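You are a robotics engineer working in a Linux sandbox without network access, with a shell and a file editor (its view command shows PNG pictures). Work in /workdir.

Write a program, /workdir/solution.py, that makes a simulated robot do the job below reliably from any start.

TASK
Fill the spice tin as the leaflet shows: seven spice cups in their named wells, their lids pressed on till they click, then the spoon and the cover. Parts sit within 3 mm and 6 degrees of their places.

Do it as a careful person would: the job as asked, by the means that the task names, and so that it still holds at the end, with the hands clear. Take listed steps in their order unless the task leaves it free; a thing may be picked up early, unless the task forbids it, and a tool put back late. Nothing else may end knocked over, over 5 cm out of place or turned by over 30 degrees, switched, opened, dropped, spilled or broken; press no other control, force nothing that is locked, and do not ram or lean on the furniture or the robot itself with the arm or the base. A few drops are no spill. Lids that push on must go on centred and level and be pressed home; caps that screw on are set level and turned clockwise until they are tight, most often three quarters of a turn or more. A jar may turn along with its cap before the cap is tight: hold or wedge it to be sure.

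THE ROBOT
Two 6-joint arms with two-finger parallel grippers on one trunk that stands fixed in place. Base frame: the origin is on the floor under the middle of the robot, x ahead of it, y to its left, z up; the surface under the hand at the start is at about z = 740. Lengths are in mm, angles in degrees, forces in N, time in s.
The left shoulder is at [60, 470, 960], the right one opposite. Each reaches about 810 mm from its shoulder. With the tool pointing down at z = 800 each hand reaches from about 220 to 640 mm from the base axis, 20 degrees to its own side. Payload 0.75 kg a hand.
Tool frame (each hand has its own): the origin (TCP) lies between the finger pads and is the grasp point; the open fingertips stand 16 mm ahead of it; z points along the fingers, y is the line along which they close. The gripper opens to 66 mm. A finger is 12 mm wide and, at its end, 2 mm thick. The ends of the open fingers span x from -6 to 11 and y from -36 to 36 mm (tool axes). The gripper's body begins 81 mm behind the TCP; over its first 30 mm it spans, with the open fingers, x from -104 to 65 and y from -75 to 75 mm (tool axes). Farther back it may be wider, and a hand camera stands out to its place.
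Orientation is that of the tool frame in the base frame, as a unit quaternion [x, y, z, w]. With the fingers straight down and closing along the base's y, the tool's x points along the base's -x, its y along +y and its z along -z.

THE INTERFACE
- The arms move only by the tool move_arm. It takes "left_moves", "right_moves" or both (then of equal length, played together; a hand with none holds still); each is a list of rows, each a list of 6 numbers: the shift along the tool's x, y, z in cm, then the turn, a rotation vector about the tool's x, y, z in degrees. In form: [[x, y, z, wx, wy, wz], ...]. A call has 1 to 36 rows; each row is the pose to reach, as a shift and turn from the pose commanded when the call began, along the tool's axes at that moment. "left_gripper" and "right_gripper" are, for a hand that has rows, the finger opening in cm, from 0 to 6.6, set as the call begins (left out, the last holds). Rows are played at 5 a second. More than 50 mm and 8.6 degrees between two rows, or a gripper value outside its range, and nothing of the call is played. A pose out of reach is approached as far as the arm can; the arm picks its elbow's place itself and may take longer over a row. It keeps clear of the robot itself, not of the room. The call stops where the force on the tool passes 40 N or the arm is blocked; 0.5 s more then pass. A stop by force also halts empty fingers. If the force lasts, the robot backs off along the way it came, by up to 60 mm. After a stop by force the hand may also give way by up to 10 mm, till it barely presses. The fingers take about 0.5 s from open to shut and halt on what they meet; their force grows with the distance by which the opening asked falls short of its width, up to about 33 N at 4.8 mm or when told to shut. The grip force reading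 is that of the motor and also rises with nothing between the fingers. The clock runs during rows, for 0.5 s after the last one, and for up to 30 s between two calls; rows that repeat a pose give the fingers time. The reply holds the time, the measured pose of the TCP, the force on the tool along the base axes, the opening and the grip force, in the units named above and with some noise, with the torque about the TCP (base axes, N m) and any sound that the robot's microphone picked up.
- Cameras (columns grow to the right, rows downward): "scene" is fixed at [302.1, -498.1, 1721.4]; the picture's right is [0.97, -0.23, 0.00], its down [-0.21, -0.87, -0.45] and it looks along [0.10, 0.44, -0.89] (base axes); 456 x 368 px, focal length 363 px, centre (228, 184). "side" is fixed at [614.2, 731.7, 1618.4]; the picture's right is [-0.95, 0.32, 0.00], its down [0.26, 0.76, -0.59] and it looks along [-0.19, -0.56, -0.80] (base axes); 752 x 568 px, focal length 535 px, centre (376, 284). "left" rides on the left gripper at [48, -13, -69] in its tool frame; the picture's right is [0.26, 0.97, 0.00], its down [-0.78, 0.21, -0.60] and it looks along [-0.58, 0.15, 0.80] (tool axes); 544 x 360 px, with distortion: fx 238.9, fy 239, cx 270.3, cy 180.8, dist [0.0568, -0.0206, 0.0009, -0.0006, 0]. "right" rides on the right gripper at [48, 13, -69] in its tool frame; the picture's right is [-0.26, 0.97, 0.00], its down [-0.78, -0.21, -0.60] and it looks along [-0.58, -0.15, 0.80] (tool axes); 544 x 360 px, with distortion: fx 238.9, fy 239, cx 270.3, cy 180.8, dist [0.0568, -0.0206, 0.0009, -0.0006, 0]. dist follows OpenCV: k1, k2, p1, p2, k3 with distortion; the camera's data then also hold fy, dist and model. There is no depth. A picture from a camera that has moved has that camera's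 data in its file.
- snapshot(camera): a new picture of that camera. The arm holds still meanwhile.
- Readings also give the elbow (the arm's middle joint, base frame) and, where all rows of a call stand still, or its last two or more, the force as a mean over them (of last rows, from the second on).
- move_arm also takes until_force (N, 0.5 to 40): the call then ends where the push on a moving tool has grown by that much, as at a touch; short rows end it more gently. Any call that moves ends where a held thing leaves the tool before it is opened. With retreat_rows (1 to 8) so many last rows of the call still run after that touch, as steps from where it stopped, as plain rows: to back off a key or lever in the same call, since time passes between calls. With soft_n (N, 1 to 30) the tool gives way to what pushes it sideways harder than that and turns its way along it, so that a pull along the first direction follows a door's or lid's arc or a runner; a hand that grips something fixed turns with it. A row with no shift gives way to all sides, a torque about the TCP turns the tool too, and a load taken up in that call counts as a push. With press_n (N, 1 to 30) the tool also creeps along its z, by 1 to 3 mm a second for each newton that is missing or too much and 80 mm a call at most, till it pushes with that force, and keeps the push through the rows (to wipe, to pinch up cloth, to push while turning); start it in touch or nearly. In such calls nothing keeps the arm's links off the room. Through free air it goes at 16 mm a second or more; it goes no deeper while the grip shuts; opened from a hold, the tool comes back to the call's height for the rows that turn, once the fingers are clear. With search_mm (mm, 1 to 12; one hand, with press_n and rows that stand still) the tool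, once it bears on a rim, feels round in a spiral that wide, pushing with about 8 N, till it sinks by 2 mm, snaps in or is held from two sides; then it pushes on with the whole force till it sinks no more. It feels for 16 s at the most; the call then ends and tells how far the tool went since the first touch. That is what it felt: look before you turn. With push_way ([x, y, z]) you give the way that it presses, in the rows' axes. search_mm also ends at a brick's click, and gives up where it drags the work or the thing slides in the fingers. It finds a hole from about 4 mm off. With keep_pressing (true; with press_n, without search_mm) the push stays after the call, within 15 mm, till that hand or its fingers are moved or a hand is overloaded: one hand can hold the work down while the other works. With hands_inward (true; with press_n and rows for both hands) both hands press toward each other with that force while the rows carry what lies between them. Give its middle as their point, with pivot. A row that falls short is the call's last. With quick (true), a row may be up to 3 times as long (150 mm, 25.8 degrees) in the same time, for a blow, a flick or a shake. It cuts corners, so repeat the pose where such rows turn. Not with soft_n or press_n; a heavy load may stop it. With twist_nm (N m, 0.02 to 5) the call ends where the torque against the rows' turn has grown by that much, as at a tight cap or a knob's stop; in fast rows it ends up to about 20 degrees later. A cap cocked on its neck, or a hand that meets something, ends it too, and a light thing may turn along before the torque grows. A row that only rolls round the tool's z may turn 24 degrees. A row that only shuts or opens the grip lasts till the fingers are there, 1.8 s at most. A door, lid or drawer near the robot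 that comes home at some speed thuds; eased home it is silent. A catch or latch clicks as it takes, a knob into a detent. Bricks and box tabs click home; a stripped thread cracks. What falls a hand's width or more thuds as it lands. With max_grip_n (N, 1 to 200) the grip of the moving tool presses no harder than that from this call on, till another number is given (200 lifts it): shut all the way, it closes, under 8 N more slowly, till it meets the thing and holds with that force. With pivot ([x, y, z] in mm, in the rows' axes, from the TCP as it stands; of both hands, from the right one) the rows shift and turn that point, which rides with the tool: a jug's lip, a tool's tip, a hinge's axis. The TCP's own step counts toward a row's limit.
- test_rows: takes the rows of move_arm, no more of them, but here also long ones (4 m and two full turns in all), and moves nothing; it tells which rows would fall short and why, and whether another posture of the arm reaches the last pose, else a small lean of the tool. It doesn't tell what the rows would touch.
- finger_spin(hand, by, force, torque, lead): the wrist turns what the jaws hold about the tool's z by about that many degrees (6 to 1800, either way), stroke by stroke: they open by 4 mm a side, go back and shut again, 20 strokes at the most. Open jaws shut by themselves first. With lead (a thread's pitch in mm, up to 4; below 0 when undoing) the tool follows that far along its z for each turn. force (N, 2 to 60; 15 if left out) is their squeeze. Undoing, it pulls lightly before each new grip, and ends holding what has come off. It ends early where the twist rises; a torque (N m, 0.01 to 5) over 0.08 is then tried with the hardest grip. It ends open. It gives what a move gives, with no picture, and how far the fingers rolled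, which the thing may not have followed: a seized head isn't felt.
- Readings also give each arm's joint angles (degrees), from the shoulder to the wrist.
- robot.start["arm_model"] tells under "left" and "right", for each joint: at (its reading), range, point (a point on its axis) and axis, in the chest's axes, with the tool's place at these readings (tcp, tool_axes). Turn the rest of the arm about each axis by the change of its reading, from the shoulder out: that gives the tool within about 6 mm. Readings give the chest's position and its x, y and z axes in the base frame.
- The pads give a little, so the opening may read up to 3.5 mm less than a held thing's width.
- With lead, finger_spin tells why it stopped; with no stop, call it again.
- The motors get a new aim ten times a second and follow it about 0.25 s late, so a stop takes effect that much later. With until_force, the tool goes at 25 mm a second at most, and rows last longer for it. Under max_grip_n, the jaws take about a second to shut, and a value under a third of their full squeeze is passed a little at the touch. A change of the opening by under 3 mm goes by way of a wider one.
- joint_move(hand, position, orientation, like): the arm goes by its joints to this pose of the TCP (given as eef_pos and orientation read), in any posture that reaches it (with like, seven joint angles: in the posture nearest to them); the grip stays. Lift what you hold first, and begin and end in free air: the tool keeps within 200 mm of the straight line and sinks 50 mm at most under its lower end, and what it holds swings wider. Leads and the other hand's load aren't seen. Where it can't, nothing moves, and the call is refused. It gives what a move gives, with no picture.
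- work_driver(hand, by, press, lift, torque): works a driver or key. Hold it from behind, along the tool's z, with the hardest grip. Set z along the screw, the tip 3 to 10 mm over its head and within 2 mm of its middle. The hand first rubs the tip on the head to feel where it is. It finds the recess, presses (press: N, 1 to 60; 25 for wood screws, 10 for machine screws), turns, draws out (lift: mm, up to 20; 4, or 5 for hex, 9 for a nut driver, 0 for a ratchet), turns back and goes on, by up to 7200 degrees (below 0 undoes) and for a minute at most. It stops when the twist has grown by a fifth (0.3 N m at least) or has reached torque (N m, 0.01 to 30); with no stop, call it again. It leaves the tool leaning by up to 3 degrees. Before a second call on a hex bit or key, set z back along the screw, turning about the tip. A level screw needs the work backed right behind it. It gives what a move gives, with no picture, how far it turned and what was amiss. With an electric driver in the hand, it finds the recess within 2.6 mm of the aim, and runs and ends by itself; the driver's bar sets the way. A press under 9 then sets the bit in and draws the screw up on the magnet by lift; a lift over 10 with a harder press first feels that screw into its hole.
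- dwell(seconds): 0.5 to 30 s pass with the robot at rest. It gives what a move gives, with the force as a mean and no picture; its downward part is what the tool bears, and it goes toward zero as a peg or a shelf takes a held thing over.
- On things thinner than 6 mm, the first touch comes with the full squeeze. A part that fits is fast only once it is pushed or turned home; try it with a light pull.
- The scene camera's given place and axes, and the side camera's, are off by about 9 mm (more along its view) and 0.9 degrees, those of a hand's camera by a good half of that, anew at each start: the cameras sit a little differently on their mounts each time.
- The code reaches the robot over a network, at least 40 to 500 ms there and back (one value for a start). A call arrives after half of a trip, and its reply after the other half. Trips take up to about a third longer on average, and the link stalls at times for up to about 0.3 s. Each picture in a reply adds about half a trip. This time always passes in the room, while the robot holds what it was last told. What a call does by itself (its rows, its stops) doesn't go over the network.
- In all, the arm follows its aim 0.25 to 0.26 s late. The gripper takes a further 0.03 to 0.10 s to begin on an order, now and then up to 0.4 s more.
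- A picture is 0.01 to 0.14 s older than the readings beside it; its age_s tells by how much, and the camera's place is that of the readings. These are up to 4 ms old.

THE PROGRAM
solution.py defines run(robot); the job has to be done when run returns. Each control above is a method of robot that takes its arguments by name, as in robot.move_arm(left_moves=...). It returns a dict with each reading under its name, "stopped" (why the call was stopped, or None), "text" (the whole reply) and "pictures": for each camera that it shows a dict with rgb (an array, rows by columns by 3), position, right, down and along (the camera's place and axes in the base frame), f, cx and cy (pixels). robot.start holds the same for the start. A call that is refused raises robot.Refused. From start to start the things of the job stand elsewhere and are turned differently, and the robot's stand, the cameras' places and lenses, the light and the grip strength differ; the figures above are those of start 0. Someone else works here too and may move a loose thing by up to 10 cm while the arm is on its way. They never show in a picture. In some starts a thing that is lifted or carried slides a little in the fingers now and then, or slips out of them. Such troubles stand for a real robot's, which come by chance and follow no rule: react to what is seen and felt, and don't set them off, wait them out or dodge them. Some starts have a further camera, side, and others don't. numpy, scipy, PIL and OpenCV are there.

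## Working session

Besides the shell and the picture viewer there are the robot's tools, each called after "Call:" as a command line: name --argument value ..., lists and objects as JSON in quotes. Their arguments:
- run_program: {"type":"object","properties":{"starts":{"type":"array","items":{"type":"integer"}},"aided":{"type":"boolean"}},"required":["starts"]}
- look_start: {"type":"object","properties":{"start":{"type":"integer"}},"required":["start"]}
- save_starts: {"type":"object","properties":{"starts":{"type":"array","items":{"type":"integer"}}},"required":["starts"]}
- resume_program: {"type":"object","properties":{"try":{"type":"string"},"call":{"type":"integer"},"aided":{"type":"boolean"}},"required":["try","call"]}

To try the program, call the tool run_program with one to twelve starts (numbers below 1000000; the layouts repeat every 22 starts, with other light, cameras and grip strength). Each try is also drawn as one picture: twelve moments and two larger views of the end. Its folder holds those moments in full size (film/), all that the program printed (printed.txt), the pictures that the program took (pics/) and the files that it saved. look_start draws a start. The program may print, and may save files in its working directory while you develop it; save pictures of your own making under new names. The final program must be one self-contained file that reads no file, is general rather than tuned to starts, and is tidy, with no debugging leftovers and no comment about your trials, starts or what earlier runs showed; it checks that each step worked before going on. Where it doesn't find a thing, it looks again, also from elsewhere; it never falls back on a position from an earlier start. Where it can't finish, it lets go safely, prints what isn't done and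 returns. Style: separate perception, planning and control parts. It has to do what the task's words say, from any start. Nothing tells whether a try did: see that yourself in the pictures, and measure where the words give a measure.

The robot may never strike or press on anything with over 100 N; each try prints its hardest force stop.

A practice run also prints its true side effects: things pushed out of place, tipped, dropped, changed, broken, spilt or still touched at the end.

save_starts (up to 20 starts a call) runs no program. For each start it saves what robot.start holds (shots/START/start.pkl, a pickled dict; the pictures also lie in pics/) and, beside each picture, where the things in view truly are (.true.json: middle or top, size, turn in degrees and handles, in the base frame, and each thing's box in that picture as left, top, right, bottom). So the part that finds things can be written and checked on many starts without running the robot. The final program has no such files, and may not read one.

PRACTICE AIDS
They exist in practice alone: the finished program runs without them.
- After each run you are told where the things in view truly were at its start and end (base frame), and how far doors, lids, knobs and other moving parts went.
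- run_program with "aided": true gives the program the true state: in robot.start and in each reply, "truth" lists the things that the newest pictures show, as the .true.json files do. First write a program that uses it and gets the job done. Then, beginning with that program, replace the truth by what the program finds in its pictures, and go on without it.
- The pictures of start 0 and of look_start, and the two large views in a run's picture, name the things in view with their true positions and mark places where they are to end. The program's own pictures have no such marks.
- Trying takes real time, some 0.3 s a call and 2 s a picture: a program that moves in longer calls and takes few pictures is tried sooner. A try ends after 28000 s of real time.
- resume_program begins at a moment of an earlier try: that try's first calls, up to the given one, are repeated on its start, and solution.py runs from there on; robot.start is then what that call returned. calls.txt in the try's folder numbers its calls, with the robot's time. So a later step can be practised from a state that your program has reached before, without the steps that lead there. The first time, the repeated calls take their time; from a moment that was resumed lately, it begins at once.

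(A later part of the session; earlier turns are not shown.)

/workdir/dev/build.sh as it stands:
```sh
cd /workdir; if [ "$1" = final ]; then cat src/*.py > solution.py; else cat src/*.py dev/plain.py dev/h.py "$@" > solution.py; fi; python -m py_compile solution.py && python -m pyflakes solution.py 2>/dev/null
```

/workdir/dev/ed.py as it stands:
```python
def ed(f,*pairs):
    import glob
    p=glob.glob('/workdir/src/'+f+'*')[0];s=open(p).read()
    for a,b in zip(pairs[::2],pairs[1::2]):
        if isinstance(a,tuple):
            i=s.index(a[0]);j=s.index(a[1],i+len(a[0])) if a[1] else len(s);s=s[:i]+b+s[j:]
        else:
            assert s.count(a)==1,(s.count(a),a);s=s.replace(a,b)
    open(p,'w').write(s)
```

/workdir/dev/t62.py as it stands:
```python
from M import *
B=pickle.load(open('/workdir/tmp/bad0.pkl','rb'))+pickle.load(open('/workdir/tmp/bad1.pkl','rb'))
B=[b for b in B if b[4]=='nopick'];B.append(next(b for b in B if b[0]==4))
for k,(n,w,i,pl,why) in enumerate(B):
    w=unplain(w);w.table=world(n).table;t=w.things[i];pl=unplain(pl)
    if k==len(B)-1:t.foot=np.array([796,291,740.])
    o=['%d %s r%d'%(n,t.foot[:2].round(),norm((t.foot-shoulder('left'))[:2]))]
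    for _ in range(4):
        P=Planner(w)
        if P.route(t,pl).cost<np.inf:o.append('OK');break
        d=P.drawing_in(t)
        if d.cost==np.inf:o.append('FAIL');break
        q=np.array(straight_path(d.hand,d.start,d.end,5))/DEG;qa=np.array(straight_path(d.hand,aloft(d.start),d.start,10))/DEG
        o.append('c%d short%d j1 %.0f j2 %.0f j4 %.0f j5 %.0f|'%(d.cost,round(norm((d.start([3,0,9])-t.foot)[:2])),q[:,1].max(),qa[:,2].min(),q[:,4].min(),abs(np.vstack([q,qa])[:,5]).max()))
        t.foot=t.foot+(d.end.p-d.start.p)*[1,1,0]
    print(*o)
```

Call:
run_program --starts '[0,1,2,15,18]' --aided true

```text
start 0: the program ran to its end; ended at 1061 s after 559 calls; force stops 0; side effects: none; picture: runs/035_start0/film.png
truly, at the start (base frame, mm): spice tin middle [560.0, 84.0, 760.0], turned -90.0 degrees; garam masala cup middle [573.0, 494.0, 761.0], turned 113.0 degrees; turmeric cup middle [476.0, 548.0, 761.0], turned -6.0 degrees; chilli cup middle [351.0, 309.0, 761.0], turned 8.0 degrees; cardamom cup middle [754.0, 382.0, 761.0], turned -99.0 degrees; mustard cup middle [422.0, 469.0, 761.0], turned -3.0 degrees; coriander cup middle [608.0, 280.0, 761.0], turned -20.0 degrees; mace cup middle [513.0, 387.0, 761.0], turned 93.0 degrees; spice spoon middle [438.0, -70.0, 774.0], turned -90.0 degrees; tin cover middle [550.0, -210.0, 787.0], turned -90.0 degrees; cup lid middle [354.0, 202.0, 751.0], turned 163.0 degrees; cup lid middle [331.0, 451.0, 751.0], turned -104.0 degrees; cup lid middle [363.0, 28.0, 751.0], turned -63.0 degrees; cup lid middle [365.0, -68.0, 751.0], turned -81.0 degrees; cup lid middle [351.0, -223.0, 751.0], turned -105.0 degrees; cup lid middle [304.0, -372.0, 751.0], turned 114.0 degrees
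truly, at the end (base frame, mm): spice tin middle [576.0, 72.0, 760.0], turned -86.0 degrees; garam masala cup middle [577.0, 71.0, 765.0], turned 94.0 degrees; turmeric cup middle [581.0, 4.0, 765.0], turned 20.0 degrees; chilli cup middle [637.0, 41.0, 765.0], turned 39.0 degrees; cardamom cup middle [633.0, 109.0, 765.0], turned -138.0 degrees; mustard cup middle [572.0, 139.0, 765.0], turned -35.0 degrees; coriander cup middle [516.0, 102.0, 765.0], turned -16.0 degrees; mace cup middle [519.0, 34.0, 765.0], turned 122.0 degrees; spice spoon middle [438.0, -70.0, 774.0], turned -90.0 degrees; tin cover middle [550.0, -210.0, 787.0], turned -90.0 degrees; cup lid middle [354.0, 202.0, 751.0], turned 163.0 degrees; cup lid middle [331.0, 451.0, 751.0], turned -104.0 degrees; cup lid middle [363.0, 28.0, 751.0], turned -63.0 degrees; cup lid middle [365.0, -68.0, 751.0], turned -81.0 degrees; cup lid middle [351.0, -223.0, 751.0], turned -105.0 degrees; cup lid middle [304.0, -372.0, 751.0], turned 114.0 degrees
send: the fingers got no proper hold
send: the fingers got no proper hold
send: the fingers got no proper hold
Setback: the mace cup did not arrive over its place.
send: the fingers got no proper hold
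Giving up: test over.
The tin is filled and covered.

start 1: the program ran to its end; ended at 830 s after 406 calls; force stops 0; side effects: none; picture: runs/035_start1/film.png
truly, at the start (base frame, mm): spice tin middle [557.0, 55.0, 760.0], turned -97.0 degrees; garam masala cup middle [373.0, 478.0, 761.0], turned -61.0 degrees; turmeric cup middle [670.0, 425.0, 761.0], turned -24.0 degrees; chilli cup middle [365.0, 173.0, 761.0], turned -69.0 degrees; cardamom cup middle [525.0, 531.0, 761.0], turned -149.0 degrees; mustard cup middle [464.0, 345.0, 761.0], turned 127.0 degrees; coriander cup middle [417.0, 259.0, 761.0], turned 108.0 degrees; mace cup middle [464.0, 441.0, 761.0], turned -119.0 degrees; spice spoon middle [437.0, -117.0, 774.0], turned -95.0 degrees; tin cover middle [603.0, -228.0, 787.0], turned -90.0 degrees; cup lid middle [336.0, 346.0, 751.0], turned -112.0 degrees; cup lid middle [360.0, 44.0, 751.0], turned -13.0 degrees; cup lid middle [353.0, -57.0, 751.0], turned -41.0 degrees; cup lid middle [438.0, -231.0, 751.0], turned -169.0 degrees; cup lid middle [481.0, -411.0, 751.0], turned 117.0 degrees; cup lid middle [358.0, -290.0, 751.0], turned 2.0 degrees
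truly, at the end (base frame, mm): spice tin middle [557.0, 54.0, 760.0], turned -97.0 degrees; garam masala cup middle [558.0, 53.0, 765.0], turned -65.0 degrees; turmeric cup middle [550.0, -14.0, 765.0], turned -59.0 degrees; chilli cup middle [841.0, 531.0, 761.0], turned 22.0 degrees; cardamom cup middle [620.0, 81.0, 765.0], turned -174.0 degrees; mustard cup middle [566.0, 121.0, 765.0], turned 152.0 degrees; coriander cup middle [834.0, 443.0, 761.0], turned -168.0 degrees; mace cup middle [495.0, 27.0, 765.0], turned -119.0 degrees; spice spoon middle [437.0, -117.0, 774.0], turned -95.0 degrees; tin cover middle [603.0, -228.0, 787.0], turned -90.0 degrees; cup lid middle [336.0, 346.0, 751.0], turned -112.0 degrees; cup lid middle [360.0, 44.0, 751.0], turned -13.0 degrees; cup lid middle [353.0, -57.0, 751.0], turned -41.0 degrees; cup lid middle [438.0, -231.0, 751.0], turned -169.0 degrees; cup lid middle [481.0, -411.0, 751.0], turned 117.0 degrees; cup lid middle [358.0, -290.0, 751.0], turned 2.0 degrees
send: the move stopped: stopped in row 12 (left hand): the held thing left the tool; the commanded pose is now the measured one
the chilli cup is out of reach
send: the fingers got no proper hold
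send: the fingers got no proper hold
send: the move stopped: stopped in row 11 (left hand): the held thing left the tool; the commanded pose is now the measured one
the coriander cup is out of reach
Giving up: test over.
The tin is filled and covered.

start 2: the program ran to its end; ended at 1095 s after 517 calls; force stops 0; side effects: none; picture: runs/035_start2/film.png
truly, at the start (base frame, mm): spice tin middle [556.0, 8.0, 760.0], turned 91.0 degrees; garam masala cup middle [751.0, 461.0, 761.0], turned 133.0 degrees; turmeric cup middle [412.0, 377.0, 761.0], turned 20.0 degrees; chilli cup middle [343.0, 265.0, 761.0], turned -7.0 degrees; cardamom cup middle [479.0, 487.0, 761.0], turned -72.0 degrees; mustard cup middle [392.0, 523.0, 761.0], turned 80.0 degrees; coriander cup middle [702.0, 353.0, 761.0], turned -172.0 degrees; mace cup middle [302.0, 380.0, 761.0], turned 145.0 degrees; spice spoon middle [399.0, -149.0, 774.0], turned -84.0 degrees; tin cover middle [583.0, -338.0, 787.0], turned -3.0 degrees; cup lid middle [296.0, 118.0, 751.0], turned -175.0 degrees; cup lid middle [314.0, 41.0, 751.0], turned 179.0 degrees; cup lid middle [383.0, 154.0, 751.0], turned 162.0 degrees; cup lid middle [341.0, -42.0, 751.0], turned -51.0 degrees; cup lid middle [370.0, -269.0, 751.0], turned -80.0 degrees; cup lid middle [373.0, -356.0, 751.0], turned -110.0 degrees
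truly, at the end (base frame, mm): spice tin middle [563.0, 2.0, 760.0], turned 92.0 degrees; garam masala cup middle [563.0, 1.0, 765.0], turned 89.0 degrees; turmeric cup middle [787.0, 379.0, 761.0], turned 118.0 degrees; chilli cup middle [504.0, 33.0, 765.0], turned 6.0 degrees; cardamom cup middle [506.0, -34.0, 765.0], turned -75.0 degrees; mustard cup middle [566.0, -66.0, 765.0], turned -24.0 degrees; coriander cup middle [623.0, -30.0, 765.0], turned 75.0 degrees; mace cup middle [621.0, 37.0, 765.0], turned 179.0 degrees; spice spoon middle [399.0, -149.0, 774.0], turned -84.0 degrees; tin cover middle [583.0, -338.0, 787.0], turned -3.0 degrees; cup lid middle [296.0, 118.0, 751.0], turned -175.0 degrees; cup lid middle [314.0, 41.0, 751.0], turned 179.0 degrees; cup lid middle [383.0, 154.0, 751.0], turned 162.0 degrees; cup lid middle [341.0, -42.0, 751.0], turned -51.0 degrees; cup lid middle [370.0, -269.0, 751.0], turned -80.0 degrees; cup lid middle [373.0, -356.0, 751.0], turned -110.0 degrees
send: the fingers got no proper hold
send: the fingers got no proper hold
the turmeric cup is out of reach
send: the fingers got no proper hold
send: the fingers got no proper hold
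send: the fingers got no proper hold
Giving up: test over.
The tin is filled and covered.

start 15: the program ran to its end; ended at 870 s after 519 calls; force stops 0; side effects: none; picture: runs/035_start15/film.png
truly, at the start (base frame, mm): spice tin middle [513.0, -5.0, 760.0], turned -95.0 degrees; garam masala cup middle [329.0, 39.0, 761.0], turned 82.0 degrees; turmeric cup middle [440.0, 366.0, 761.0], turned 106.0 degrees; chilli cup middle [581.0, 192.0, 761.0], turned -174.0 degrees; cardamom cup middle [431.0, 504.0, 761.0], turned 85.0 degrees; mustard cup middle [376.0, 189.0, 761.0], turned -81.0 degrees; coriander cup middle [654.0, 403.0, 761.0], turned 15.0 degrees; mace cup middle [331.0, 307.0, 761.0], turned 46.0 degrees; spice spoon middle [384.0, -171.0, 774.0], turned -95.0 degrees; tin cover middle [598.0, -423.0, 787.0], turned -79.0 degrees; cup lid middle [286.0, 138.0, 751.0], turned -88.0 degrees; cup lid middle [298.0, -39.0, 751.0], turned 96.0 degrees; cup lid middle [583.0, -178.0, 751.0], turned -178.0 degrees; cup lid middle [291.0, -200.0, 751.0], turned -78.0 degrees; cup lid middle [336.0, -279.0, 751.0], turned 179.0 degrees; cup lid middle [334.0, -406.0, 751.0], turned 156.0 degrees
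truly, at the end (base frame, mm): spice tin middle [517.0, -10.0, 760.0], turned -95.0 degrees; garam masala cup middle [517.0, -9.0, 765.0], turned 144.0 degrees; turmeric cup middle [512.0, -79.0, 765.0], turned 116.0 degrees; chilli cup middle [573.0, -49.0, 765.0], turned 131.0 degrees; cardamom cup middle [829.0, 341.0, 761.0], turned 127.0 degrees; mustard cup middle [523.0, 57.0, 765.0], turned -112.0 degrees; coriander cup middle [461.0, 29.0, 765.0], turned -52.0 degrees; mace cup middle [455.0, -40.0, 765.0], turned 96.0 degrees; spice spoon middle [384.0, -171.0, 774.0], turned -95.0 degrees; tin cover middle [598.0, -423.0, 787.0], turned -79.0 degrees; cup lid middle [286.0, 138.0, 751.0], turned -88.0 degrees; cup lid middle [298.0, -39.0, 751.0], turned 96.0 degrees; cup lid middle [583.0, -178.0, 751.0], turned -178.0 degrees; cup lid middle [291.0, -200.0, 751.0], turned -78.0 degrees; cup lid middle [336.0, -279.0, 751.0], turned 179.0 degrees; cup lid middle [334.0, -406.0, 751.0], turned 156.0 degrees
Setback: the move stopped: stopped in row 1 (left hand): the held thing left the tool; the commanded pose is now the measured one.
the cardamom cup is out of reach
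send: the fingers got no proper hold
send: the fingers got no proper hold
send: the fingers got no proper hold
send: the move stopped: stopped in row 1 (left hand): the held thing left the tool; the commanded pose is now the measured one
Giving up: test over.
The tin is filled and covered.

start 18: the program ran to its end; ended at 1159 s after 558 calls; force stops 0; side effects: none; picture: runs/035_start18/film.png
truly, at the start (base frame, mm): spice tin middle [577.0, 47.0, 760.0], turned -94.0 degrees; garam masala cup middle [444.0, 341.0, 761.0], turned 2.0 degrees; turmeric cup middle [609.0, 442.0, 761.0], turned -149.0 degrees; chilli cup middle [403.0, 158.0, 761.0], turned 78.0 degrees; cardamom cup middle [340.0, 247.0, 761.0], turned 171.0 degrees; mustard cup middle [355.0, 424.0, 761.0], turned -7.0 degrees; coriander cup middle [437.0, 427.0, 761.0], turned -73.0 degrees; mace cup middle [518.0, 408.0, 761.0], turned 10.0 degrees; spice spoon middle [419.0, -116.0, 774.0], turned -85.0 degrees; tin cover middle [538.0, -280.0, 787.0], turned -97.0 degrees; cup lid middle [323.0, 138.0, 751.0], turned 91.0 degrees; cup lid middle [373.0, 36.0, 751.0], turned -129.0 degrees; cup lid middle [342.0, -70.0, 751.0], turned -7.0 degrees; cup lid middle [343.0, -154.0, 751.0], turned 18.0 degrees; cup lid middle [360.0, -230.0, 751.0], turned -90.0 degrees; cup lid middle [354.0, -329.0, 751.0], turned 78.0 degrees
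truly, at the end (base frame, mm): spice tin middle [564.0, 57.0, 760.0], turned -94.0 degrees; garam masala cup middle [564.0, 56.0, 765.0], turned 15.0 degrees; turmeric cup middle [560.0, -11.0, 765.0], turned -134.0 degrees; chilli cup middle [621.0, 18.0, 765.0], turned 122.0 degrees; cardamom cup middle [624.0, 86.0, 765.0], turned -106.0 degrees; mustard cup middle [569.0, 124.0, 765.0], turned -16.0 degrees; coriander cup middle [508.0, 94.0, 765.0], turned -25.0 degrees; mace cup middle [503.0, 27.0, 765.0], turned 64.0 degrees; spice spoon middle [419.0, -116.0, 774.0], turned -85.0 degrees; tin cover middle [538.0, -280.0, 787.0], turned -97.0 degrees; cup lid middle [323.0, 138.0, 751.0], turned 91.0 degrees; cup lid middle [373.0, 36.0, 751.0], turned -129.0 degrees; cup lid middle [342.0, -70.0, 751.0], turned -7.0 degrees; cup lid middle [343.0, -154.0, 751.0], turned 18.0 degrees; cup lid middle [360.0, -230.0, 751.0], turned -90.0 degrees; cup lid middle [354.0, -329.0, 751.0], turned 78.0 degrees
send: the fingers got no proper hold
send: the fingers got no proper hold
send: the fingers got no proper hold
send: the fingers got no proper hold
send: the fingers got no proper hold
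send: the fingers got no proper hold
Giving up: test over.
The tin is filled and covered.
```

```bash
cd /workdir; for n in 0 1 2 15 18; do echo == $n; grep -A14 "## SEND\|draw c" runs/035_start$n/trace.txt | grep "## SEND\|draw c\|set_fingers 0 10\|!! " | cut -c10-105 | sed 's/set_fingers 0 10 -> None//; s/F \[.*\]//' | tr -s ' ' | tr '\n' ';' | sed 's/## SEND/\nS/g'; echo; done; grep -B3 -A22 "## SEND" runs/035_start18/trace.txt | sed -n 28,56p | cut -c1-170
```

```text
== 0
 
S 752 [811.5 496.2 740. ]; [754.2 487.8 780.5] w 51.5; draw c11 r752 short12 [ 1.7 68.5 43.7 -36.9 20.8 -135.1]; [793.3 490.9 776.9] w 51.3; 
S 758 [806.5 601.6 740. ]; [748.2 587.9 782.9] w 51.1; draw c13 r758 short16 [ -7.2 68.5 43.8 -30.1 18.8 -143.8]; [782.5 591.7 778.8] w 50.1; 
S 762 [820.1 416.8 740. ]; [751.9 424.5 776.3] w 0.0; 
S 765 [823.1 523.4 740. ]; [753. 515.8 777.4] w 0.0; 
S 768 [816.3 603.4 740. ]; [743.3 584.7 775.2] w 0.0; 
S 760 [815.8 549.4 740. ]; [756.3 540.5 781.9] w 50.1; draw c14 r760 short18 [ -3.1 68.5 43.7 -30.2 18.8 -143.8]; [791.6 540.6 782.7] w 49.9; 
S 764 [822.1 416.7 740. ]; [753.8 425.6 779.4] w 0.7;
== 1
 
S 752 [811.5 443.8 740. ]; [751.4 450. 779.4] w 52.2; draw c11 r752 short12 [ -1.7 68.5 43.7 36.9 20.8 135.1]; [790.9 447. 778.7] w 51.8; 
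S 758 [813.8 549.2 740. ]; [750.3 540. 779.8] w 50.3; draw c13 r758 short16 [ -3.2 68.5 43.8 -30.1 18.8 -143.8]; [787.9 542.2 775.9] w 48.5; 
S 762 [820.1 523.2 740. ]; [753. 514.7 779.7] w 46.6; !! draw_in Impasse('the chilli cup is out of reach'); 
S 765 [823.1 416.6 740. ]; [754.6 426.9 781.4] w 0.0; draw c7 r740 short4 [ 1.6 68. 42.4 21.6 23.7 152.3]; [787.6 420. 781.3] w 52.5; 
S 768 [827.5 443.2 740. ]; [755.4 449.3 780.4] w 0.0; 
S 760 [819.5 443.5 740. ]; [755.4 450. 780.7] w 47.4; !! draw_in Impasse('the coriander cup is out of reach');
== 2
 
S 752 [807.9 548.6 740. ]; [752.1 540.6 781.6] w 51.9; draw c11 r752 short12 [ -2.3 68.5 43.7 -36.9 20.8 -135.1]; [790.6 543.8 783.7] w 51.6; 
S 758 [817.5 496.5 740. ]; [756.4 493.8 779.5] w 49.9; draw c13 r758 short16 [ 0.8 68.5 43.8 -30.1 18.8 -143.8]; [792.7 493.3 777. ] w 49.6; 
S 762 [817.8 549.7 740. ]; [750. 536.7 776.3] w 0.9; 
S 765 [817.6 363.5 740. ]; [749.2 367. 781.3] w 0.0; !! draw_in Impasse('the turmeric cup is out of reach'); !! bring Impasse('the turmeric cup is out of reach'); 
S 768 [828. 470. 740.]; [754.5 475. 781.1] w 0.0; 
S 760 [819.5 443.5 740. ]; [754.7 449.6 778.3] w 0.6; 
S 764 [823.5 496.7 740. ]; [751.8 492.3 778.2] w 0.0;
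== 15
 
S 752 [810.2 417.5 740. ]; [752.3 425.8 779.6] w 51.7; draw c11 r752 short12 [ 0.3 68.5 43.7 36.9 20.8 135.1]; [788.8 421.7 777. ] w 51.9; 
S 758 [806.5 338.4 740. ]; [742.9 345.7 781. ] w 49.6; draw c13 r758 short16 [ 12.8 68.5 43.8 -30.1 18.8 -143.8]; !! set_fingers Setback('the move stopped: stopped in row 1 (left hand): the held thing left ; !! draw_in Setback('the move stopped: stopped in row 1 (left hand): the held thing left the ; draw c13 r758 short16 [ 12.8 68.5 43.8 -30.1 18.8 -143.8]; 
S 762 [821.5 496.6 740. ]; [752.8 499.5 779.1] w 0.0; 
S 765 [825. 470. 740.]; [756.7 475.1 779.7] w 0.0; draw c7 r740 short4 [ -2.3 67.9 42.7 21.7 23.5 152.2]; [786.3 468.9 777.6] w 52.1; 
S 768 [826.1 523.6 740. ]; [754.3 513.7 781.6] w 0.4; 
S 760 [820. 470. 740.]; [754.3 471.5 780.2] w 47.7; draw c14 r760 short18 [ -2.9 68.5 43.7 30.2 18.8 143.8]; [794.2 471.8 777.5] w 47.9; 
S 764 [824. 470. 740.]; !! set_fingers Setback('the move stopped: stopped in row 1 (left hand): the held thing left th; draw c7 r742 short4 [ -2.2 68.6 41.1 21. 24.3 152.9]; [789.7 467.8 779.2] w 52.6;
== 18
 
S 752 [811.5 443.8 740. ]; [742.7 451.8 780.7] w 16.4; 
S 758 [810.6 575.5 740. ]; [750. 565.1 781.4] w 50.3; draw c13 r758 short16 [ -5.2 68.5 43.8 -30.1 18.8 -143.8]; [787. 571.1 781.6] w 49.9; 
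S 762 [820.1 523.2 740. ]; [755.1 525.9 783.9] w 0.0; draw c6 r723 short4 [ -6.4 64.5 47.5 18.4 25.7 155.1]; draw c7 r742 short4 [ -6.5 68.5 41.3 21.2 24.2 152.8]; [787.7 522.3 780. ] w 52.6; draw c6 r703 short4 [ -7.1 60.2 55.3 24. 25.4 146.8]; [746.8 519.9 779.5] w 52.6; 
S 765 [817.6 576.5 740. ]; [750.8 563.5 781.4] w 0.0; draw c7 r741 short4 [ -5.7 68.3 41.7 -21.3 24. -152.6]; [781. 572.9 778.9] w 52.3; 
S 768 [826.1 523.6 740. ]; [753.1 512.1 780.7] w 0.0; draw c7 r740 short4 [ -1.4 67.9 42.7 -21.7 23.5 -152.2]; [785.9 519.5 781.6] w 51.9; 
S 760 [812.6 575.8 740. ]; [749.8 560.9 780.1] w 0.0; 
S 764 [822.1 416.7 740. ]; [754. 423. 781.6] w 0.0; draw c7 r741 short4 [ 2.1 68.2 42.1 21.5 23.8 152.5]; [784.9 413. 779.6] w 52.3;
 290  142   set_fingers 66 -> None [760.9 572.3 866.3] F [-1.6 -0.2  0.4] w 65.9
 310  146  look v46 left [747.4 563.7 865.3] w 65.9 cardamom cup [763.0, 580.0, 761.0] tilt 0
 310  146  fit_part v46 ? [771.  569.9 740. ] 40 -> fit([772.  571.1 740.4] t0.0 s1.00/1.00)
 310  146  ## SEND 758 [810.6 575.5 740. ]
 313  147  settle [748.8 564.  800.9] 1.50 -> None [748.8 564.1 800.8] F [-14.8  -1.6   3.2] w 65.9
 316  149  lower [748.8 564.  779.9] -> 0.67 [749.5 564.6 780.6] F [-15.3  -1.4   3.2] w 65.9
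 319  151  set_fingers 0 10 -> None [750.  565.1 781.4] F [ 0.   0.1 -0.2] w 50.3
 325  154  set_fingers 59 -> None [785.9 569.2 778.1] F [-3.6 -0.1  0.6] w 59.3
 328  156  set_fingers 66 -> None [785.3 569.6 871.7] F [ 5.8  0.9 -4.2] w 65.9
 328  156  BRING cardamom[810.6 575.5 740. ]
 328  156   DRAW_IN cardamom[810.6 575.5 740. ]
 328  156    draw c13 r758 short16 [  -5.2   68.5   43.8  -30.1   18.8 -143.8]
 331  158    look v47 left [786.3 568.7 871.4] w 65.9 cardamom cup [801.0, 586.0, 761.0] tilt 0
 331  158    fit_part v47 ? [810.6 575.5 740. ] 40 -> fit([810.1 576.5 740.7] t0.0 s1.00/1.00)
 332  159    set_fingers 63 -> None [787.2 567.3 872.1] F [-16.   -1.2   1. ] w 63.2
 335  161    settle [786.2 569.2 799.2] 1.50 -> None [786.3 569.7 800.2] F [-16.   -0.8   4.4] w 63.2
 339  163    lower [786.2 569.2 778.2] -> 2.98 [787.1 570.2 781.2] F [-8.   0.8  3.8] w 63.2
 341  165    set_fingers 0 10 -> None [787.  571.1 781.6] F [ 6.7  0.1 -0.1] w 49.9
 348  168    set_fingers 59 -> None [748.1 566.  784.1] F [0.9 0.  0.3] w 59.3
 352  170    set_fingers 66 -> None [748.  567.7 867.6] F [-1.8  0.   0.4] w 65.9
 352  170   CLOSE_IN cardamom[771.7 570.1 740. ] leg(left c14 l43 h-10>-65 tin)
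 372  174    look v48 left [766.2 572.6 869.7] w 65.9 cardamom cup [764.0, 583.0, 761.0] tilt 0
 372  174    fit_part v48 ? [771.7 570.1 740. ] 40 -> fit([772.8 572.9 740.3] t0.0 s0.99/1.00)
 372  174   = True
 372  174   GRASP cardamom[772.8 572.9 740. ] leg(left c14 l43 h-10>-65 tin)
 375  176    look v49 left [763.5 573.8 812.7] w 65.9 cardamom cup [764.0, 583.0, 761.0] tilt 0
--
 437  213   set_fingers 66 -> None [772.7 522.5 866.3] F [-0.7 -0.8  0.2] w 65.9
 439  215  look v55 left [751.5 523.3 865.1] w 65.9 chilli cup [773.0, 532.0, 761.0] tilt 0
```

```bash
cd /workdir; for n in 0 2 15; do echo == $n; grep "GRASP\|track_tin\|TOW\|!! put" runs/035_start$n/trace.txt | grep -v "leg(.*\])$" | cut -c1-140 | sed 's/track_tin v[0-9]* \[[^]]*\] *-> fit//' | tr -s ' ' | tr '\n' ';' | sed 's/GRASP/\nG/g'; echo; done
```

```text
== 0
 263 122 
G garam masala[770.4 494.8 740. ] leg(left c7 l38 h-10>-74 tin); 278 131 ([561.7 80.3 740. ] t0.2 s0.90/0.39); 291 141 ([561.8 80. 740. ] t0.1 s0.78/0.76); 396 191 
G cardamom[766.8 594.7 740. ] leg(left c11 l38 h-2>-68 tin); 412 200 ([561.9 80.3 740.5] t0.1 s0.92/0.50); 423 208 ([562.1 80.3 740.4] t0.2 s0.80/0.76); 507 262 
G chilli[567. 480.5 740. ] leg(left c8 l38 h-65>-55 tin); 523 271 ([561.8 79.9 740. ] t0.3 s0.68/0.18); 537 282 ([562.1 79.4 739.8] t0.5 s0.70/0.61); 637 320 
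G turmeric[796.6 527. 740. ] leg(left c19 l50 h16>-0 tin); 655 330 ([562.3 79.5 739.7] t0.2 s0.78/0.30); 666 339 ([562.5 79.2 739.4] t0.2 s0.76/0.55); 748 377 
G mace[785.4 602. 740. ] leg(left c17 l50 h22>-14 tin); 764 386 ([562. 79.4 739.8] t0.2 s0.77/0.41); 775 394 ([565.4 76.1 740.1] t0.2 s0.78/0.38); 784 401 ([566.4 75.1 739.7] t0.1 s0.70/0.37); 784 401 !! put Setback('the mace cup did not arrive over its place'); 790 405 ([566.9 74.7 739.9] t0.2 s0.79/0.41); 803 415 ([570.7 71.8 739.8] t0.2 s0.70/0.74); 919 465 
G coriander[778.2 548.3 740. ] leg(left c9 l43 h-6>-81 tin); 935 474 ([571.5 72.7 740.2] t0.3 s0.83/0.23); 946 483 track_tin v93 [571.5 72.7 740. ] -> None; 949 485 ([575.9 68.8 739.9] t0.4 s0.77/0.30); 961 495 ([576.2 69.5 740.3] t0.2 s0.49/0.20); 973 505 ([577.5 67.5 740.2] t0.4 s0.67/0.73);1026 538 
G mustard[796.9 415.8 740. ] leg(left c13 l50 h-16>-93 tin);1042 547 ([577.7 67.4 740.1] t0.4 s0.87/0.52);1055 558 ([578.3 67. 740.2] t0.3 s0.77/0.86);
== 2
 289 120 
G garam masala[767.1 543.9 740. ] leg(left c8 l43 h-12>-67 tin); 308 130 ([557.8 0.7 740.1] t0.1 s0.86/0.42); 320 138 ([560.7 -2.5 740.2] t0.1 s0.84/0.45); 333 148 ([561.4 -3. 740.1] t0.1 s0.75/0.78); 435 198 
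G cardamom[778.1 495.2 740. ] leg(left c12 l43 h20>-19 tin); 454 208 ([561.5 -3.4 740.6] t0.3 s0.79/0.32); 464 215 ([562.7 -4.4 740.5] t0.1 s0.76/0.29); 478 225 ([564.2 -6.3 740.2] t0.1 s0.65/0.71); 575 263 
G chilli[793.4 546.5 740. ] leg(left c13 l50 h-6>-81 tin); 592 272 ([564. -5.7 739.9] t0.1 s0.78/0.46); 604 280 ([564.2 -5.9 739.8] t0.1 s0.71/0.73); 759 348 
G mace[798. 467.2 740. ] leg(left c16 l50 h-12>-62 tin); 779 359 ([564. -5.7 740.6] t0.1 s0.91/0.39); 792 368 ([564.2 -6.1 740.1] t0.1 s0.78/0.80); 890 419 
G coriander[ 286.2 -107.7 740. ] leg(right c11 l43 h100>67 tin); 905 428 ([564.4 -6.5 740. ] t0.3 s0.74/0.49); 919 438 ([564.6 -6.5 740. ] t0.1 s0.69/0.84);1059 497 
G mustard[ 286.4 -109.5 740. ] leg(right c6 l28 h118>86 tin);1074 506 ([564.8 -6.1 739.9] t0.4 s0.69/0.20);1087 516 ([564.7 -6.6 739.6] t0.5 s0.66/0.57);
== 15
 218 117 
G garam masala[771. 419.8 740. ] leg(left c8 l38 h-22>-77 tin); 232 126 ([511.3 -6. 740.3] t0.0 s0.88/0.38); 243 136 ([513.6 -8.3 740.2] t0.0 s0.79/0.76); 461 253 
G chilli[296.7 49.3 740. ] leg(right c6 l33 h114>76 tin); 474 262 ([513.6 -8.8 740.1] t0.2 s0.78/0.51); 485 272 ([513.3 -8.8 740.1] t0.2 s0.67/0.78); 555 317 
G turmeric[762. 466. 740.] leg(left c11 l38 h-18>-63 tin); 570 326 ([513.4 -8.5 740.5] t0.2 s0.80/0.31); 580 334 ([513.4 -8.7 740.4] t0.1 s0.74/0.66); 640 366 
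G mace[797.5 523.5 740. ] leg(left c17 l50 h16>-22 tin); 656 376 ([513.2 -9.1 740.5] t0.0 s0.82/0.40); 667 386 ([513.9 -9.5 740.5] t0.1 s0.72/0.70); 744 434 
G coriander[781.6 469.5 740. ] leg(left c10 l43 h-12>-114 tin); 760 443 ([513.8 -9.3 740.2] t0.2 s0.78/0.24); 773 455 ([515.4 -11.1 740.2] t0.1 s0.73/0.66); 840 501 
G mustard[764.1 466.5 740. ] leg(left c7 l38 h-18>-96 tin); 854 510 ([515.6 -11.2 740.2] t0.1 s0.85/0.37); 864 518 ([515.9 -11.4 740. ] t0.1 s0.69/0.72);
```

```bash
cd /workdir; awk '$1>=748 && $1<=804 || $1>=919 && $1<=975' runs/035_start0/trace.txt | cut -c1-160; awk '$1>=289 && $1<=333' runs/035_start2/trace.txt | cut -c1-160
```

```text
 748  377    look v78 left [777.3 599.1 865.9] w 66.0 mace cup [778.0, 608.0, 761.0] tilt 0
 748  377    fit_part v78 ? [785.8 602.3 740. ] 40 -> fit([785.4 602.  741.2] t0.0 s0.76/1.00)
 748  377   = True
 748  377   GRASP mace[785.4 602.  740. ] leg(left c17 l50 h22>-14 tin)
 750  379    look v79 left [773.6 599.3 802.4] w 66.0 mace cup [778.0, 608.0, 761.0] tilt 0
 750  379    fit_part v79 ? [785.4 602.  740. ] 40 -> fit([785.4 602.7 739.5] t0.0 s0.44/1.00)
 751  380    settle [777.2 599.3 799.6] 1.50 -> None [777.2 598.6 799.3] F [-11.   -0.7   3.6] w 66.0
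 754  382    lower [777.2 599.3 778.6] -> 0.08 [776.3 599.7 778.7] F [-13.   -0.6   4.4] w 66.0
 757  384    set_fingers 0 24 -> None [776.  600.1 778.8] F [0.  0.8 0.3] w 52.2
 757  384   = [-23.2   0.1  32.5]
 757  384   PUT 
 764  386    look v80 left [495.1  46.9 847.4] w 52.2 mace cup [503.0, 49.0, 833.0] tilt 0
 764  386    fit_part v80 CUP [504.8  45.1 808.6] 6 -> fit([503.6  45.3 811.8] t0.3 s0.74/0.71)
 764  386    fit_held v80 CUP [-23.2   0.1  32.5] -> [-21.6   0.2  29.6]
 764  386    track_tin v80 [562.5  79.2 740. ] -> fit([562.   79.4 739.8] t0.2 s0.77/0.41)
 766  387    settle [494.4  48.3 797.3] 1 [-21.6   0.2  29.6] -> None [495.4  48.1 797. ] F [-4.7  5.1  4. ] w 52.2
 770  389    lower [494.4  48.3 778.3] -> 11.51 [498.1  44.5 789.8] F [-8.9  9.2 10. ] w 52.2
 771  390    press 3 -> None [497.6  44.  788.7] F [-7.2  5.3 12.8] w 52.2
 772  391    lower [494.4  48.3 778.3] -> 9.21 [496.7  43.8 787.5] F [-3.7  1.7  9. ] w 52.2
 775  394    look v81 left [495.8  48.  812.9] w 52.2 mace cup [505.0, 50.0, 799.0] tilt 5
 775  394    fit_part v81 CUP [504.5  46.5 777.5] 6 -> fit([504.7  46.7 779.2] t1.3 s0.79/0.71)
 775  394    fit_held v81 CUP [-21.6   0.2  29.6] -> [-20.3  -0.1  28.6]
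 775  394    track_tin v81 [562.   79.4 740. ] -> fit([565.4  76.1 740.1] t0.2 s0.78/0.38)
 777  395    settle [499.2  42.7 796.1] 1 [-20.3  -0.1  28.6] -> None [498.9  43.1 795.9] F [-5.8  6.3  3.2] w 52.2
 778  396    lower [499.2  42.7 777.1] -> 13.67 [500.7  41.5 790.8] F [-7.2  8.3  7.8] w 52.2
 779  397    press 3 -> None [500.6  41.4 790.2] F [-5.5  5.7  7.7] w 52.2
 781  398    lower [499.2  42.7 777.1] -> 13.10 [500.8  41.1 790.2] F [-3.4  1.4  6.4] w 52.2
 784  401    look v82 left [499.7  42.3 811.5] w 52.2 mace cup [508.0, 44.0, 797.0] tilt 4
 784  401    fit_part v82 CUP [507.5  41.1 777.3] 6 -> fit([508.2  40.5 776.9] t1.1 s0.72/0.71)
 784  401    fit_held v82 CUP [-20.3  -0.1  28.6] -> [-20.2   0.4  29.3]
 784  401    track_tin v82 [565.4  76.1 740. ] -> fit([566.4  75.1 739.7] t0.1 s0.70/0.37)
 784  401    !! put Setback('the mace cup did not arrive over its place')
 784  401   RECOVER 
 787  403   PUT 
 790  405    look v83 left [504.8  40.  833. ] w 52.2 mace cup [513.0, 42.0, 818.0] tilt 4
 790  405    fit_part v83 CUP [512.9  38.6 798.4] 6 -> fit([513.9  38.3 798.3] t1.4 s0.72/0.71)
 790  405    fit_held v83 CUP [-20.2   0.4  29.3] -> [-20.2   0.6  29.4]
 790  405    track_tin v83 [566.4  75.1 740. ] -> fit([566.9  74.7 739.9] t0.2 s0.79/0.41)
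 793  407    settle [500.7  41.  796.5] 1 [-20.2   0.6  29.4] -> None [500.5  40.4 795. ] F [ 5.6 -7.8 -6.6] w 52.2
 795  408    lower [500.7  41.  777.5] -> 11.89 [501.1  40.  789.4] F [-5.7  6.3  7.8] w 52.2
 796  409    press 3 -> None [500.2  40.2 788. ] F [-7.1  5.1  9.2] w 52.2
 798  410    lower [500.7  41.  777.5] -> 4.01 [502.1  37.9 781.5] F [-4.1  4.7  8. ] w 52.2
 800  412    set_fingers 59 -> None [503.1  37.3 782.4] F [-0.7  0.6 -0.1] w 59.1
 803  414    set_fingers 66 -> None [502.4  38.1 867.3] F [-0.2 -0.5 -4.4] w 66.0
 803  414   CHECK mace[510.7  35.9 744. ]
 803  415    look v84 left [502.4  38.1 867.3] w 66.0 mace cup [512.0, 40.0, 765.0] tilt 0
 803  415    track_tin v84 [566.9  74.7 740. ] -> fit([570.7  71.8 739.8] t0.2 s0.70/0.74)
 803  415    fit_part v84 CUP [513.6  34.9 743.6] 8 -> fit([513.7  35.3 744.5] t0.5 s1.00/1.00)
 803  415   = True
 803  415  CLOSE_IN coriander[612.6 275.  740. ] leg(left c9 l43 h-85>-6 [776.1 545.3 740. ])
 919  465    look v90 left [769.7 547.2 867.4] w 66.0 coriander cup [771.0, 555.0, 761.0] tilt 0
 919  465    fit_part v90 ? [776.7 545.4 740. ] 40 -> fit([778.2 548.3 741.3] t0.0 s0.91/1.00)
 919  465   = True
 919  465   GRASP coriander[778.2 548.3 740. ] leg(left c9 l43 h-6>-81 tin)
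 921  467    look v91 left [767.2 547.5 806.5] w 66.0 coriander cup [771.0, 555.0, 761.0] tilt 0
 921  467    fit_part v91 ? [778.2 548.3 740. ] 40 -> fit([777.9 548.1 742. ] t0.0 s0.60/1.00)
 922  468    settle [769.6 549.  800.7] 1.50 -> None [769.7 547.5 801. ] F [-13.7  -2.6   3.2] w 66.0
 926  470    lower [769.6 549.  779.7] -> 0.58 [770.3 547.7 780.3] F [-7.7 -2.1  2.8] w 66.0
 928  472    set_fingers 0 24 -> None [770.9 547.9 781.7] F [-4.1  0.  -1.5] w 52.2
 928  472   = [-23.5  -0.   35.1]
 928  472   PUT 
 935  474    look v92 left [508.8 108.1 840. ] w 52.2 coriander cup [507.0, 105.0, 822.0] tilt 1
 935  474    fit_part v92 CUP [509.7 101.4 798.1] 6 -> fit([509.4 101.2 801.3] t0.9 s0.78/0.73)
 935  474    fit_held v92 CUP [-23.5  -0.   35.1] -> [-21.3   0.2  32.7]
 935  474    track_tin v92 [570.7  71.8 740. ] -> fit([571.5  72.7 740.2] t0.3 s0.83/0.23)
 937  476    settle [510.3 110.7 801.1] 1 [-21.3   0.2  32.7] -> None [510.6 109.9 801.7] F [-7.1  3.6  1.8] w 52.2
 940  478    lower [510.3 110.7 782.1] -> 11.55 [514.2 106.5 793.7] F [-11.1   6.6  11.6] w 52.2
 942  479    press 3 -> None [513.5 107.2 792.4] F [-4.6  3.2 14. ] w 52.2
 943  480    lower [510.3 110.7 782.1] -> 10.03 [513.5 107.  792.1] F [-3.7  3.6 11.4] w 52.2
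 946  483    look v93 left [509.7 111.  814.6] w 52.2 coriander cup [509.0, 108.0, 797.0] tilt 1
 946  483    fit_part v93 CUP [510.8 104.5 776.4] 6 -> fit([511.  104.3 777.1] t0.8 s0.78/0.72)
 946  483    fit_held v93 CUP [-21.3   0.2  32.7] -> [-20.6  -0.3  32.4]
 946  483    track_tin v93 [571.5  72.7 740. ] -> None
 949  485    look v94 left [508.9 109.2 876. ] w 52.2 coriander cup [508.0, 106.0, 858.0] tilt 2
 949  485    track_tin v94 [571.5  72.7 740. ] -> fit([575.9  68.8 739.9] t0.4 s0.77/0.30)
 954  489    settle [514.4 106.1 800.2] 1 [-20.6  -0.3  32.4] -> None [514.7 104.8 800.1] F [ 4.9 -3.7 -5.5] w 52.2
 955  490    lower [514.4 106.1 781.2] -> 12.90 [516.  104.7 794.1] F [-7.7  4.9  7.4] w 52.2
 956  491    press 3 -> None [515.4 105.  793.6] F [-8.2  3.1 10.3] w 52.2
 958  492    lower [514.4 106.1 781.2] -> 12.25 [516.6 104.  793.5] F [-1.1  1.2  9.2] w 52.2
 961  495    look v95 left [513.  105.9 814. ] w 52.2 coriander cup [512.0, 103.0, 797.0] tilt 0
 961  495    fit_part v95 CUP [514.8  99.5 777.3] 6 -> fit([514.3  99.3 776.7] t0.9 s0.84/0.73)
 961  495    fit_held v95 CUP [-20.6  -0.3  32.4] -> [-20.9   0.   33. ]
 961  495    track_tin v95 [575.9  68.8 740. ] -> fit([576.2  69.5 740.3] t0.2 s0.49/0.20)
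 964  498    settle [515.  105.2 800.5] 1 [-20.9   0.   33. ] -> None [515.2 104.8 800.5] F [-1.4 -0.1 -1.9] w 52.2
 967  500    lower [515.  105.2 781.5] -> 1.45 [516.  104.4 783. ] F [-9.   5.6  4.8] w 52.2
 969  502    set_fingers 59 -> None [515.9 104.5 782.9] F [-0.5 -0.8 -1. ] w 59.3
 973  504    set_fingers 66 -> None [518.4 103.2 868.5] F [ 7.4 -3.6 -2.4] w 66.0
 973  504   CHECK coriander[517.   97.7 744. ]
 973  505    look v96 left [518.4 103.2 868.5] w 66.0 coriander cup [515.0, 102.0, 765.0] tilt 0
 973  505    track_tin v96 [576.2  69.5 740. ] -> fit([577.5  67.5 740.2] t0.4 s0.67/0.73)
 973  505    fit_part v96 CUP [516.8  98.2 744.6] 8 -> fit([517.2  97.6 744.7] t0.3 s1.00/1.00)
 973  505   = True
 973  505  CLOSE_IN mustard[427.3 465.9 740. ] leg(left c8 l43 h-61>-16 [782.2 419.5 740. ])
 289  120    look v39 left [760.7 546.7 864.6] w 65.8 garam masala cup [759.0, 553.0, 761.0] tilt 0
 289  120    fit_part v39 ? [768.8 544.6 740. ] 40 -> fit([767.1 543.9 741. ] t0.0 s1.00/1.00)
 289  120   = True
 289  120   GRASP garam masala[767.1 543.9 740. ] leg(left c8 l43 h-12>-67 tin)
 291  122    look v40 left [758.9 546.6 812.2] w 65.8 garam masala cup [759.0, 553.0, 761.0] tilt 0
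 291  122    fit_part v40 ? [767.1 543.9 740. ] 40 -> fit([767.2 543.7 740.8] t0.0 s0.80/1.00)
 294  124    settle [759.  545.4 800.7] 1.50 -> None [758.6 546.1 798.7] F [-1.3 -0.1 -4.8] w 65.8
 297  126    lower [759.  545.4 779.7] -> 0.64 [759.6 545.7 780.4] F [-14.4  -3.2   3. ] w 65.8
 300  128    set_fingers 0 24 -> None [759.8 545.4 781.1] F [-6.8 -1.5  1. ] w 52.2
 300  128   = [-22.6  -0.1  35.1]
 300  128   PUT 
 308  130    look v41 left [555.5   7.3 838.1] w 52.2 garam masala cup [557.0, 7.0, 819.0] tilt 0
 308  130    fit_part v41 CUP [558.7  -0.1 797.1] 6 -> fit([557.1   0.  794.7] t0.4 s0.59/0.75)
 308  130    fit_held v41 CUP [-22.6  -0.1  35.1] -> [-24.8   1.1  36.3]
 308  130    track_tin v41 [558.    0.5 740. ] -> fit([557.8   0.7 740.1] t0.1 s0.86/0.42)
 310  131    settle [556.3   7.6 805.5] 1 [-24.8   1.1  36.3] -> None [555.8   7.8 804.7] F [-2.6  1.   3.4] w 52.2
 314  133    lower [556.3   7.6 786.5] -> 9.63 [559.5   5.  796.1] F [-0.4  0.3  7.3] w 52.2
 315  134    press 3 -> None [558.4   5.6 794.2] F [ 1.3  0.8 11.2] w 52.2
 316  135    lower [556.3   7.6 786.5] -> 7.54 [558.5   5.6 794. ] F [-5.3  4.3  5.9] w 52.2
 320  138    look v42 left [554.3   9.2 817. ] w 52.2 garam masala cup [555.0, 9.0, 798.0] tilt 1
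 320  138    fit_part v42 CUP [555.6   1.8 773.9] 6 -> fit([556.6   1.2 777.7] t0.9 s0.74/0.72)
 320  138    fit_held v42 CUP [-24.8   1.1  36.3] -> [-21.2  -0.   34.4]
 320  138    track_tin v42 [557.8   0.7 740. ] -> fit([560.7  -2.5 740.2] t0.1 s0.84/0.45)
 324  141    settle [558.4   4.5 802. ] 1 [-21.2  -0.   34.4] -> None [559.9   6.2 801.5] F [ 4.4 -3.1 -2. ] w 52.2
 327  143    lower [558.4   4.5 783. ] -> 1.18 [559.4   4.6 784.2] F [-9.8  8.8  4.6] w 52.2
 330  145    set_fingers 59 -> None [560.4   4.  785.7] F [-3.8  2.7  0.2] w 59.2
 333  147    set_fingers 66 -> None [560.3   4.  870.5] F [-0.9  0.6 -4.2] w 66.1
 333  147   CHECK garam masala[561.8  -2.4 744. ]
 333  148    look v43 left [560.3   4.  870.5] w 66.1 garam masala cup [560.0, 4.0, 765.0] tilt 0
 333  148    track_tin v43 [560.7  -2.5 740. ] -> fit([561.4  -3.  740.1] t0.1 s0.75/0.78)
 333  148    fit_part v43 CUP [561.4  -3.  744.1] 8 -> fit([562.   -3.8 745.1] t0.4 s1.00/1.00)
 333  148   = True
 333  148  CLOSE_IN cardamom[486.2 481.7 740. ] leg(left c8 l43 h-52>-16 [777.6 495.1 740. ])
```

```bash
cd /workdir/dev; python - <<'E'
from ed import ed
ed('55','itertools.product(range(0, 27, 2), range(-12, 13, 3)','itertools.product(range(19), range(-12, 13, 3)')
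ed('15','held=(36, 55)))\nFALLEN','held=(44, 55)))\nFALLEN')
E
python t62.py | awk '{print $NF}' | sort | uniq -c; python t62.py | tail -1; cd ..; sh dev/build.sh final; python dev/lint.py; awk 'length>120' solution.py | wc -l; grep -n -i "truth\|pickle\|open(" solution.py; cp -r src tmp/src_036; cd dev; (timeout 560 python t12.py "range(0,22,2)" > ../tmp/a.txt 2>&1 & timeout 560 python t12.py "range(1,22,2)" > ../tmp/b.txt; wait); cat ../tmp/a.txt ../tmp/b.txt | cut -c1-250
```

```text
     13 FAIL
     23 OK
4 [796. 291.] r757 c12 short17 j1 68 j2 43 j4 21 j5 147| OK
unused []
undefined ['setback', 'trouble']
1922 lines
0
0 6 L3 L8 L7 L7 L6 L4 L4 | L4 L4 L4 L5 R5 R7 | L5(28,34,46) R9(50,47,12)
2 15 L5 L8 L4 L4 L8 L15(33,24,18)> R10 L9> R6 | R4 R4 L4 L4 L5 L6 | TOWr[-36. -71.](c6,l14,7s) R15(38,-37,-35) R1(22,36,30)
4 7 L2 L6 L5 L6 L6 L9 L4 | L4 L4 L4 L5 R4 R5 | R6(28,34,31) R4(43,54,18)
6 7 L2 L4 L3 L4 L5 L4 L4 | L4 L5 L8 R5 R6 | L5(22,21,48) R8(50,48,11)
8 14 L3 L7 L8 L6 L6 L4 L4 | L4 L4 L4 R8 R8 R11> L5 | L5(28,18,51) TOWl[-16. -31.](c7,l28,7s) R8(50,48,11)
10 9 L4 L7> R3 R6 L5 L4 L8 L15(38,-180,-11)!! | L5 R4 R4 R4 R4 R5 | R13(38,135,37) R1(28,59,30)
12 8 L2 L4 L4 L6 L6 L4 L4 | L4 L4 L4 R5 R5 R7 | L5(28,26,40) R5(43,48,11)
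14 7 L3 L7 L12> R9 L10 L7 L4 L4 | L4 L4 L6 R4 R4 R5 | R5(22,56,42) R3(33,48,18)
16 8 L3 L6 L7 L9 L7 L4 L4 | L4 L5 R4 R4 R4 R5 | R4(22,59,39) R2(28,59,24)
18 12 L4 L10 TOWl[-18.   9.](c6,l6,5s) L9 L8 L7 L4 L4 | L4 L4 L5 L7 R5 R6 | L6(38,26,49) R6(43,54,11)
20 8 L2 L5 R6 L11 L6 L4 L3 | L4 L4 R4 R4 R4 R5 | R5(22,31,40) R2(28,54,29)
1 6 L3 L8 L10 L7 L6 L4 L4 | L4 L4 L5 R5 R5 R9 | R6(33,41,30) R6(43,47,11)
3 10 L2 L4 L4 L4 L5 L4 L4 | L4 L4 L4 R4 R4 R5 | R5(22,40,21) R2(28,59,23)
5 28 L5 L10> R7 R5 L5 L4 L8 TOWl[-31.  16.](c6,l6,7s) L12 | L4 L5 L5 R4 R4 R5 | TOWr[-80. -52.](c7,l6,13s) R13(28,141,38) R1(22,36,29)
7 10 L2 L4 L4 L5 L6 L4 L4 | L4 L4 L4 R4 R4 R4 | R5(22,45,29) R2(28,59,29)
9 166 L3 L8 L8 L6 L6 L4 L4 | L4 L4 L4 L4 L9 R13> L7 | L5(28,31,51) TOWl[-55.  59.](c6,l14,93s) TOWl[-57. -76.](c8,l6,67s) R8(50,41,12)
11 9 L2 L3 L4 L3 L5 L5 L6 | L4 L4 L4 L4 L5 R6 | L6(28,51,57) R11(57,42,12)
13 9 L2 L4 L4 L4 L5 L4 L4 | L4 L4 L4 L4 R4 R5 | L4(22,30,37) R3(38,60,18)
15 7 R3 L7 L11 L8 L7 L4 L4 | L4 L4 R4 R4 R4 R5 | R4(22,42,32) R2(28,48,24)
17 8 L2 L7 L4 L5 L5 L5 L4 | L4 L4 L4 R5 R5 R8 | R7(28,17,27) R5(43,48,18)
19 9 L4 L5 L7 L11 L6 L4 L4 | L4 L4 R4 R4 R5 R5 | R4(22,42,38) R1(28,60,29)
21 10 L2 L3 L3 L3 L5 L4 L4 | L4 L4 L4 L4 R4 R5 | L5(22,41,38) R3(38,54,18)
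```

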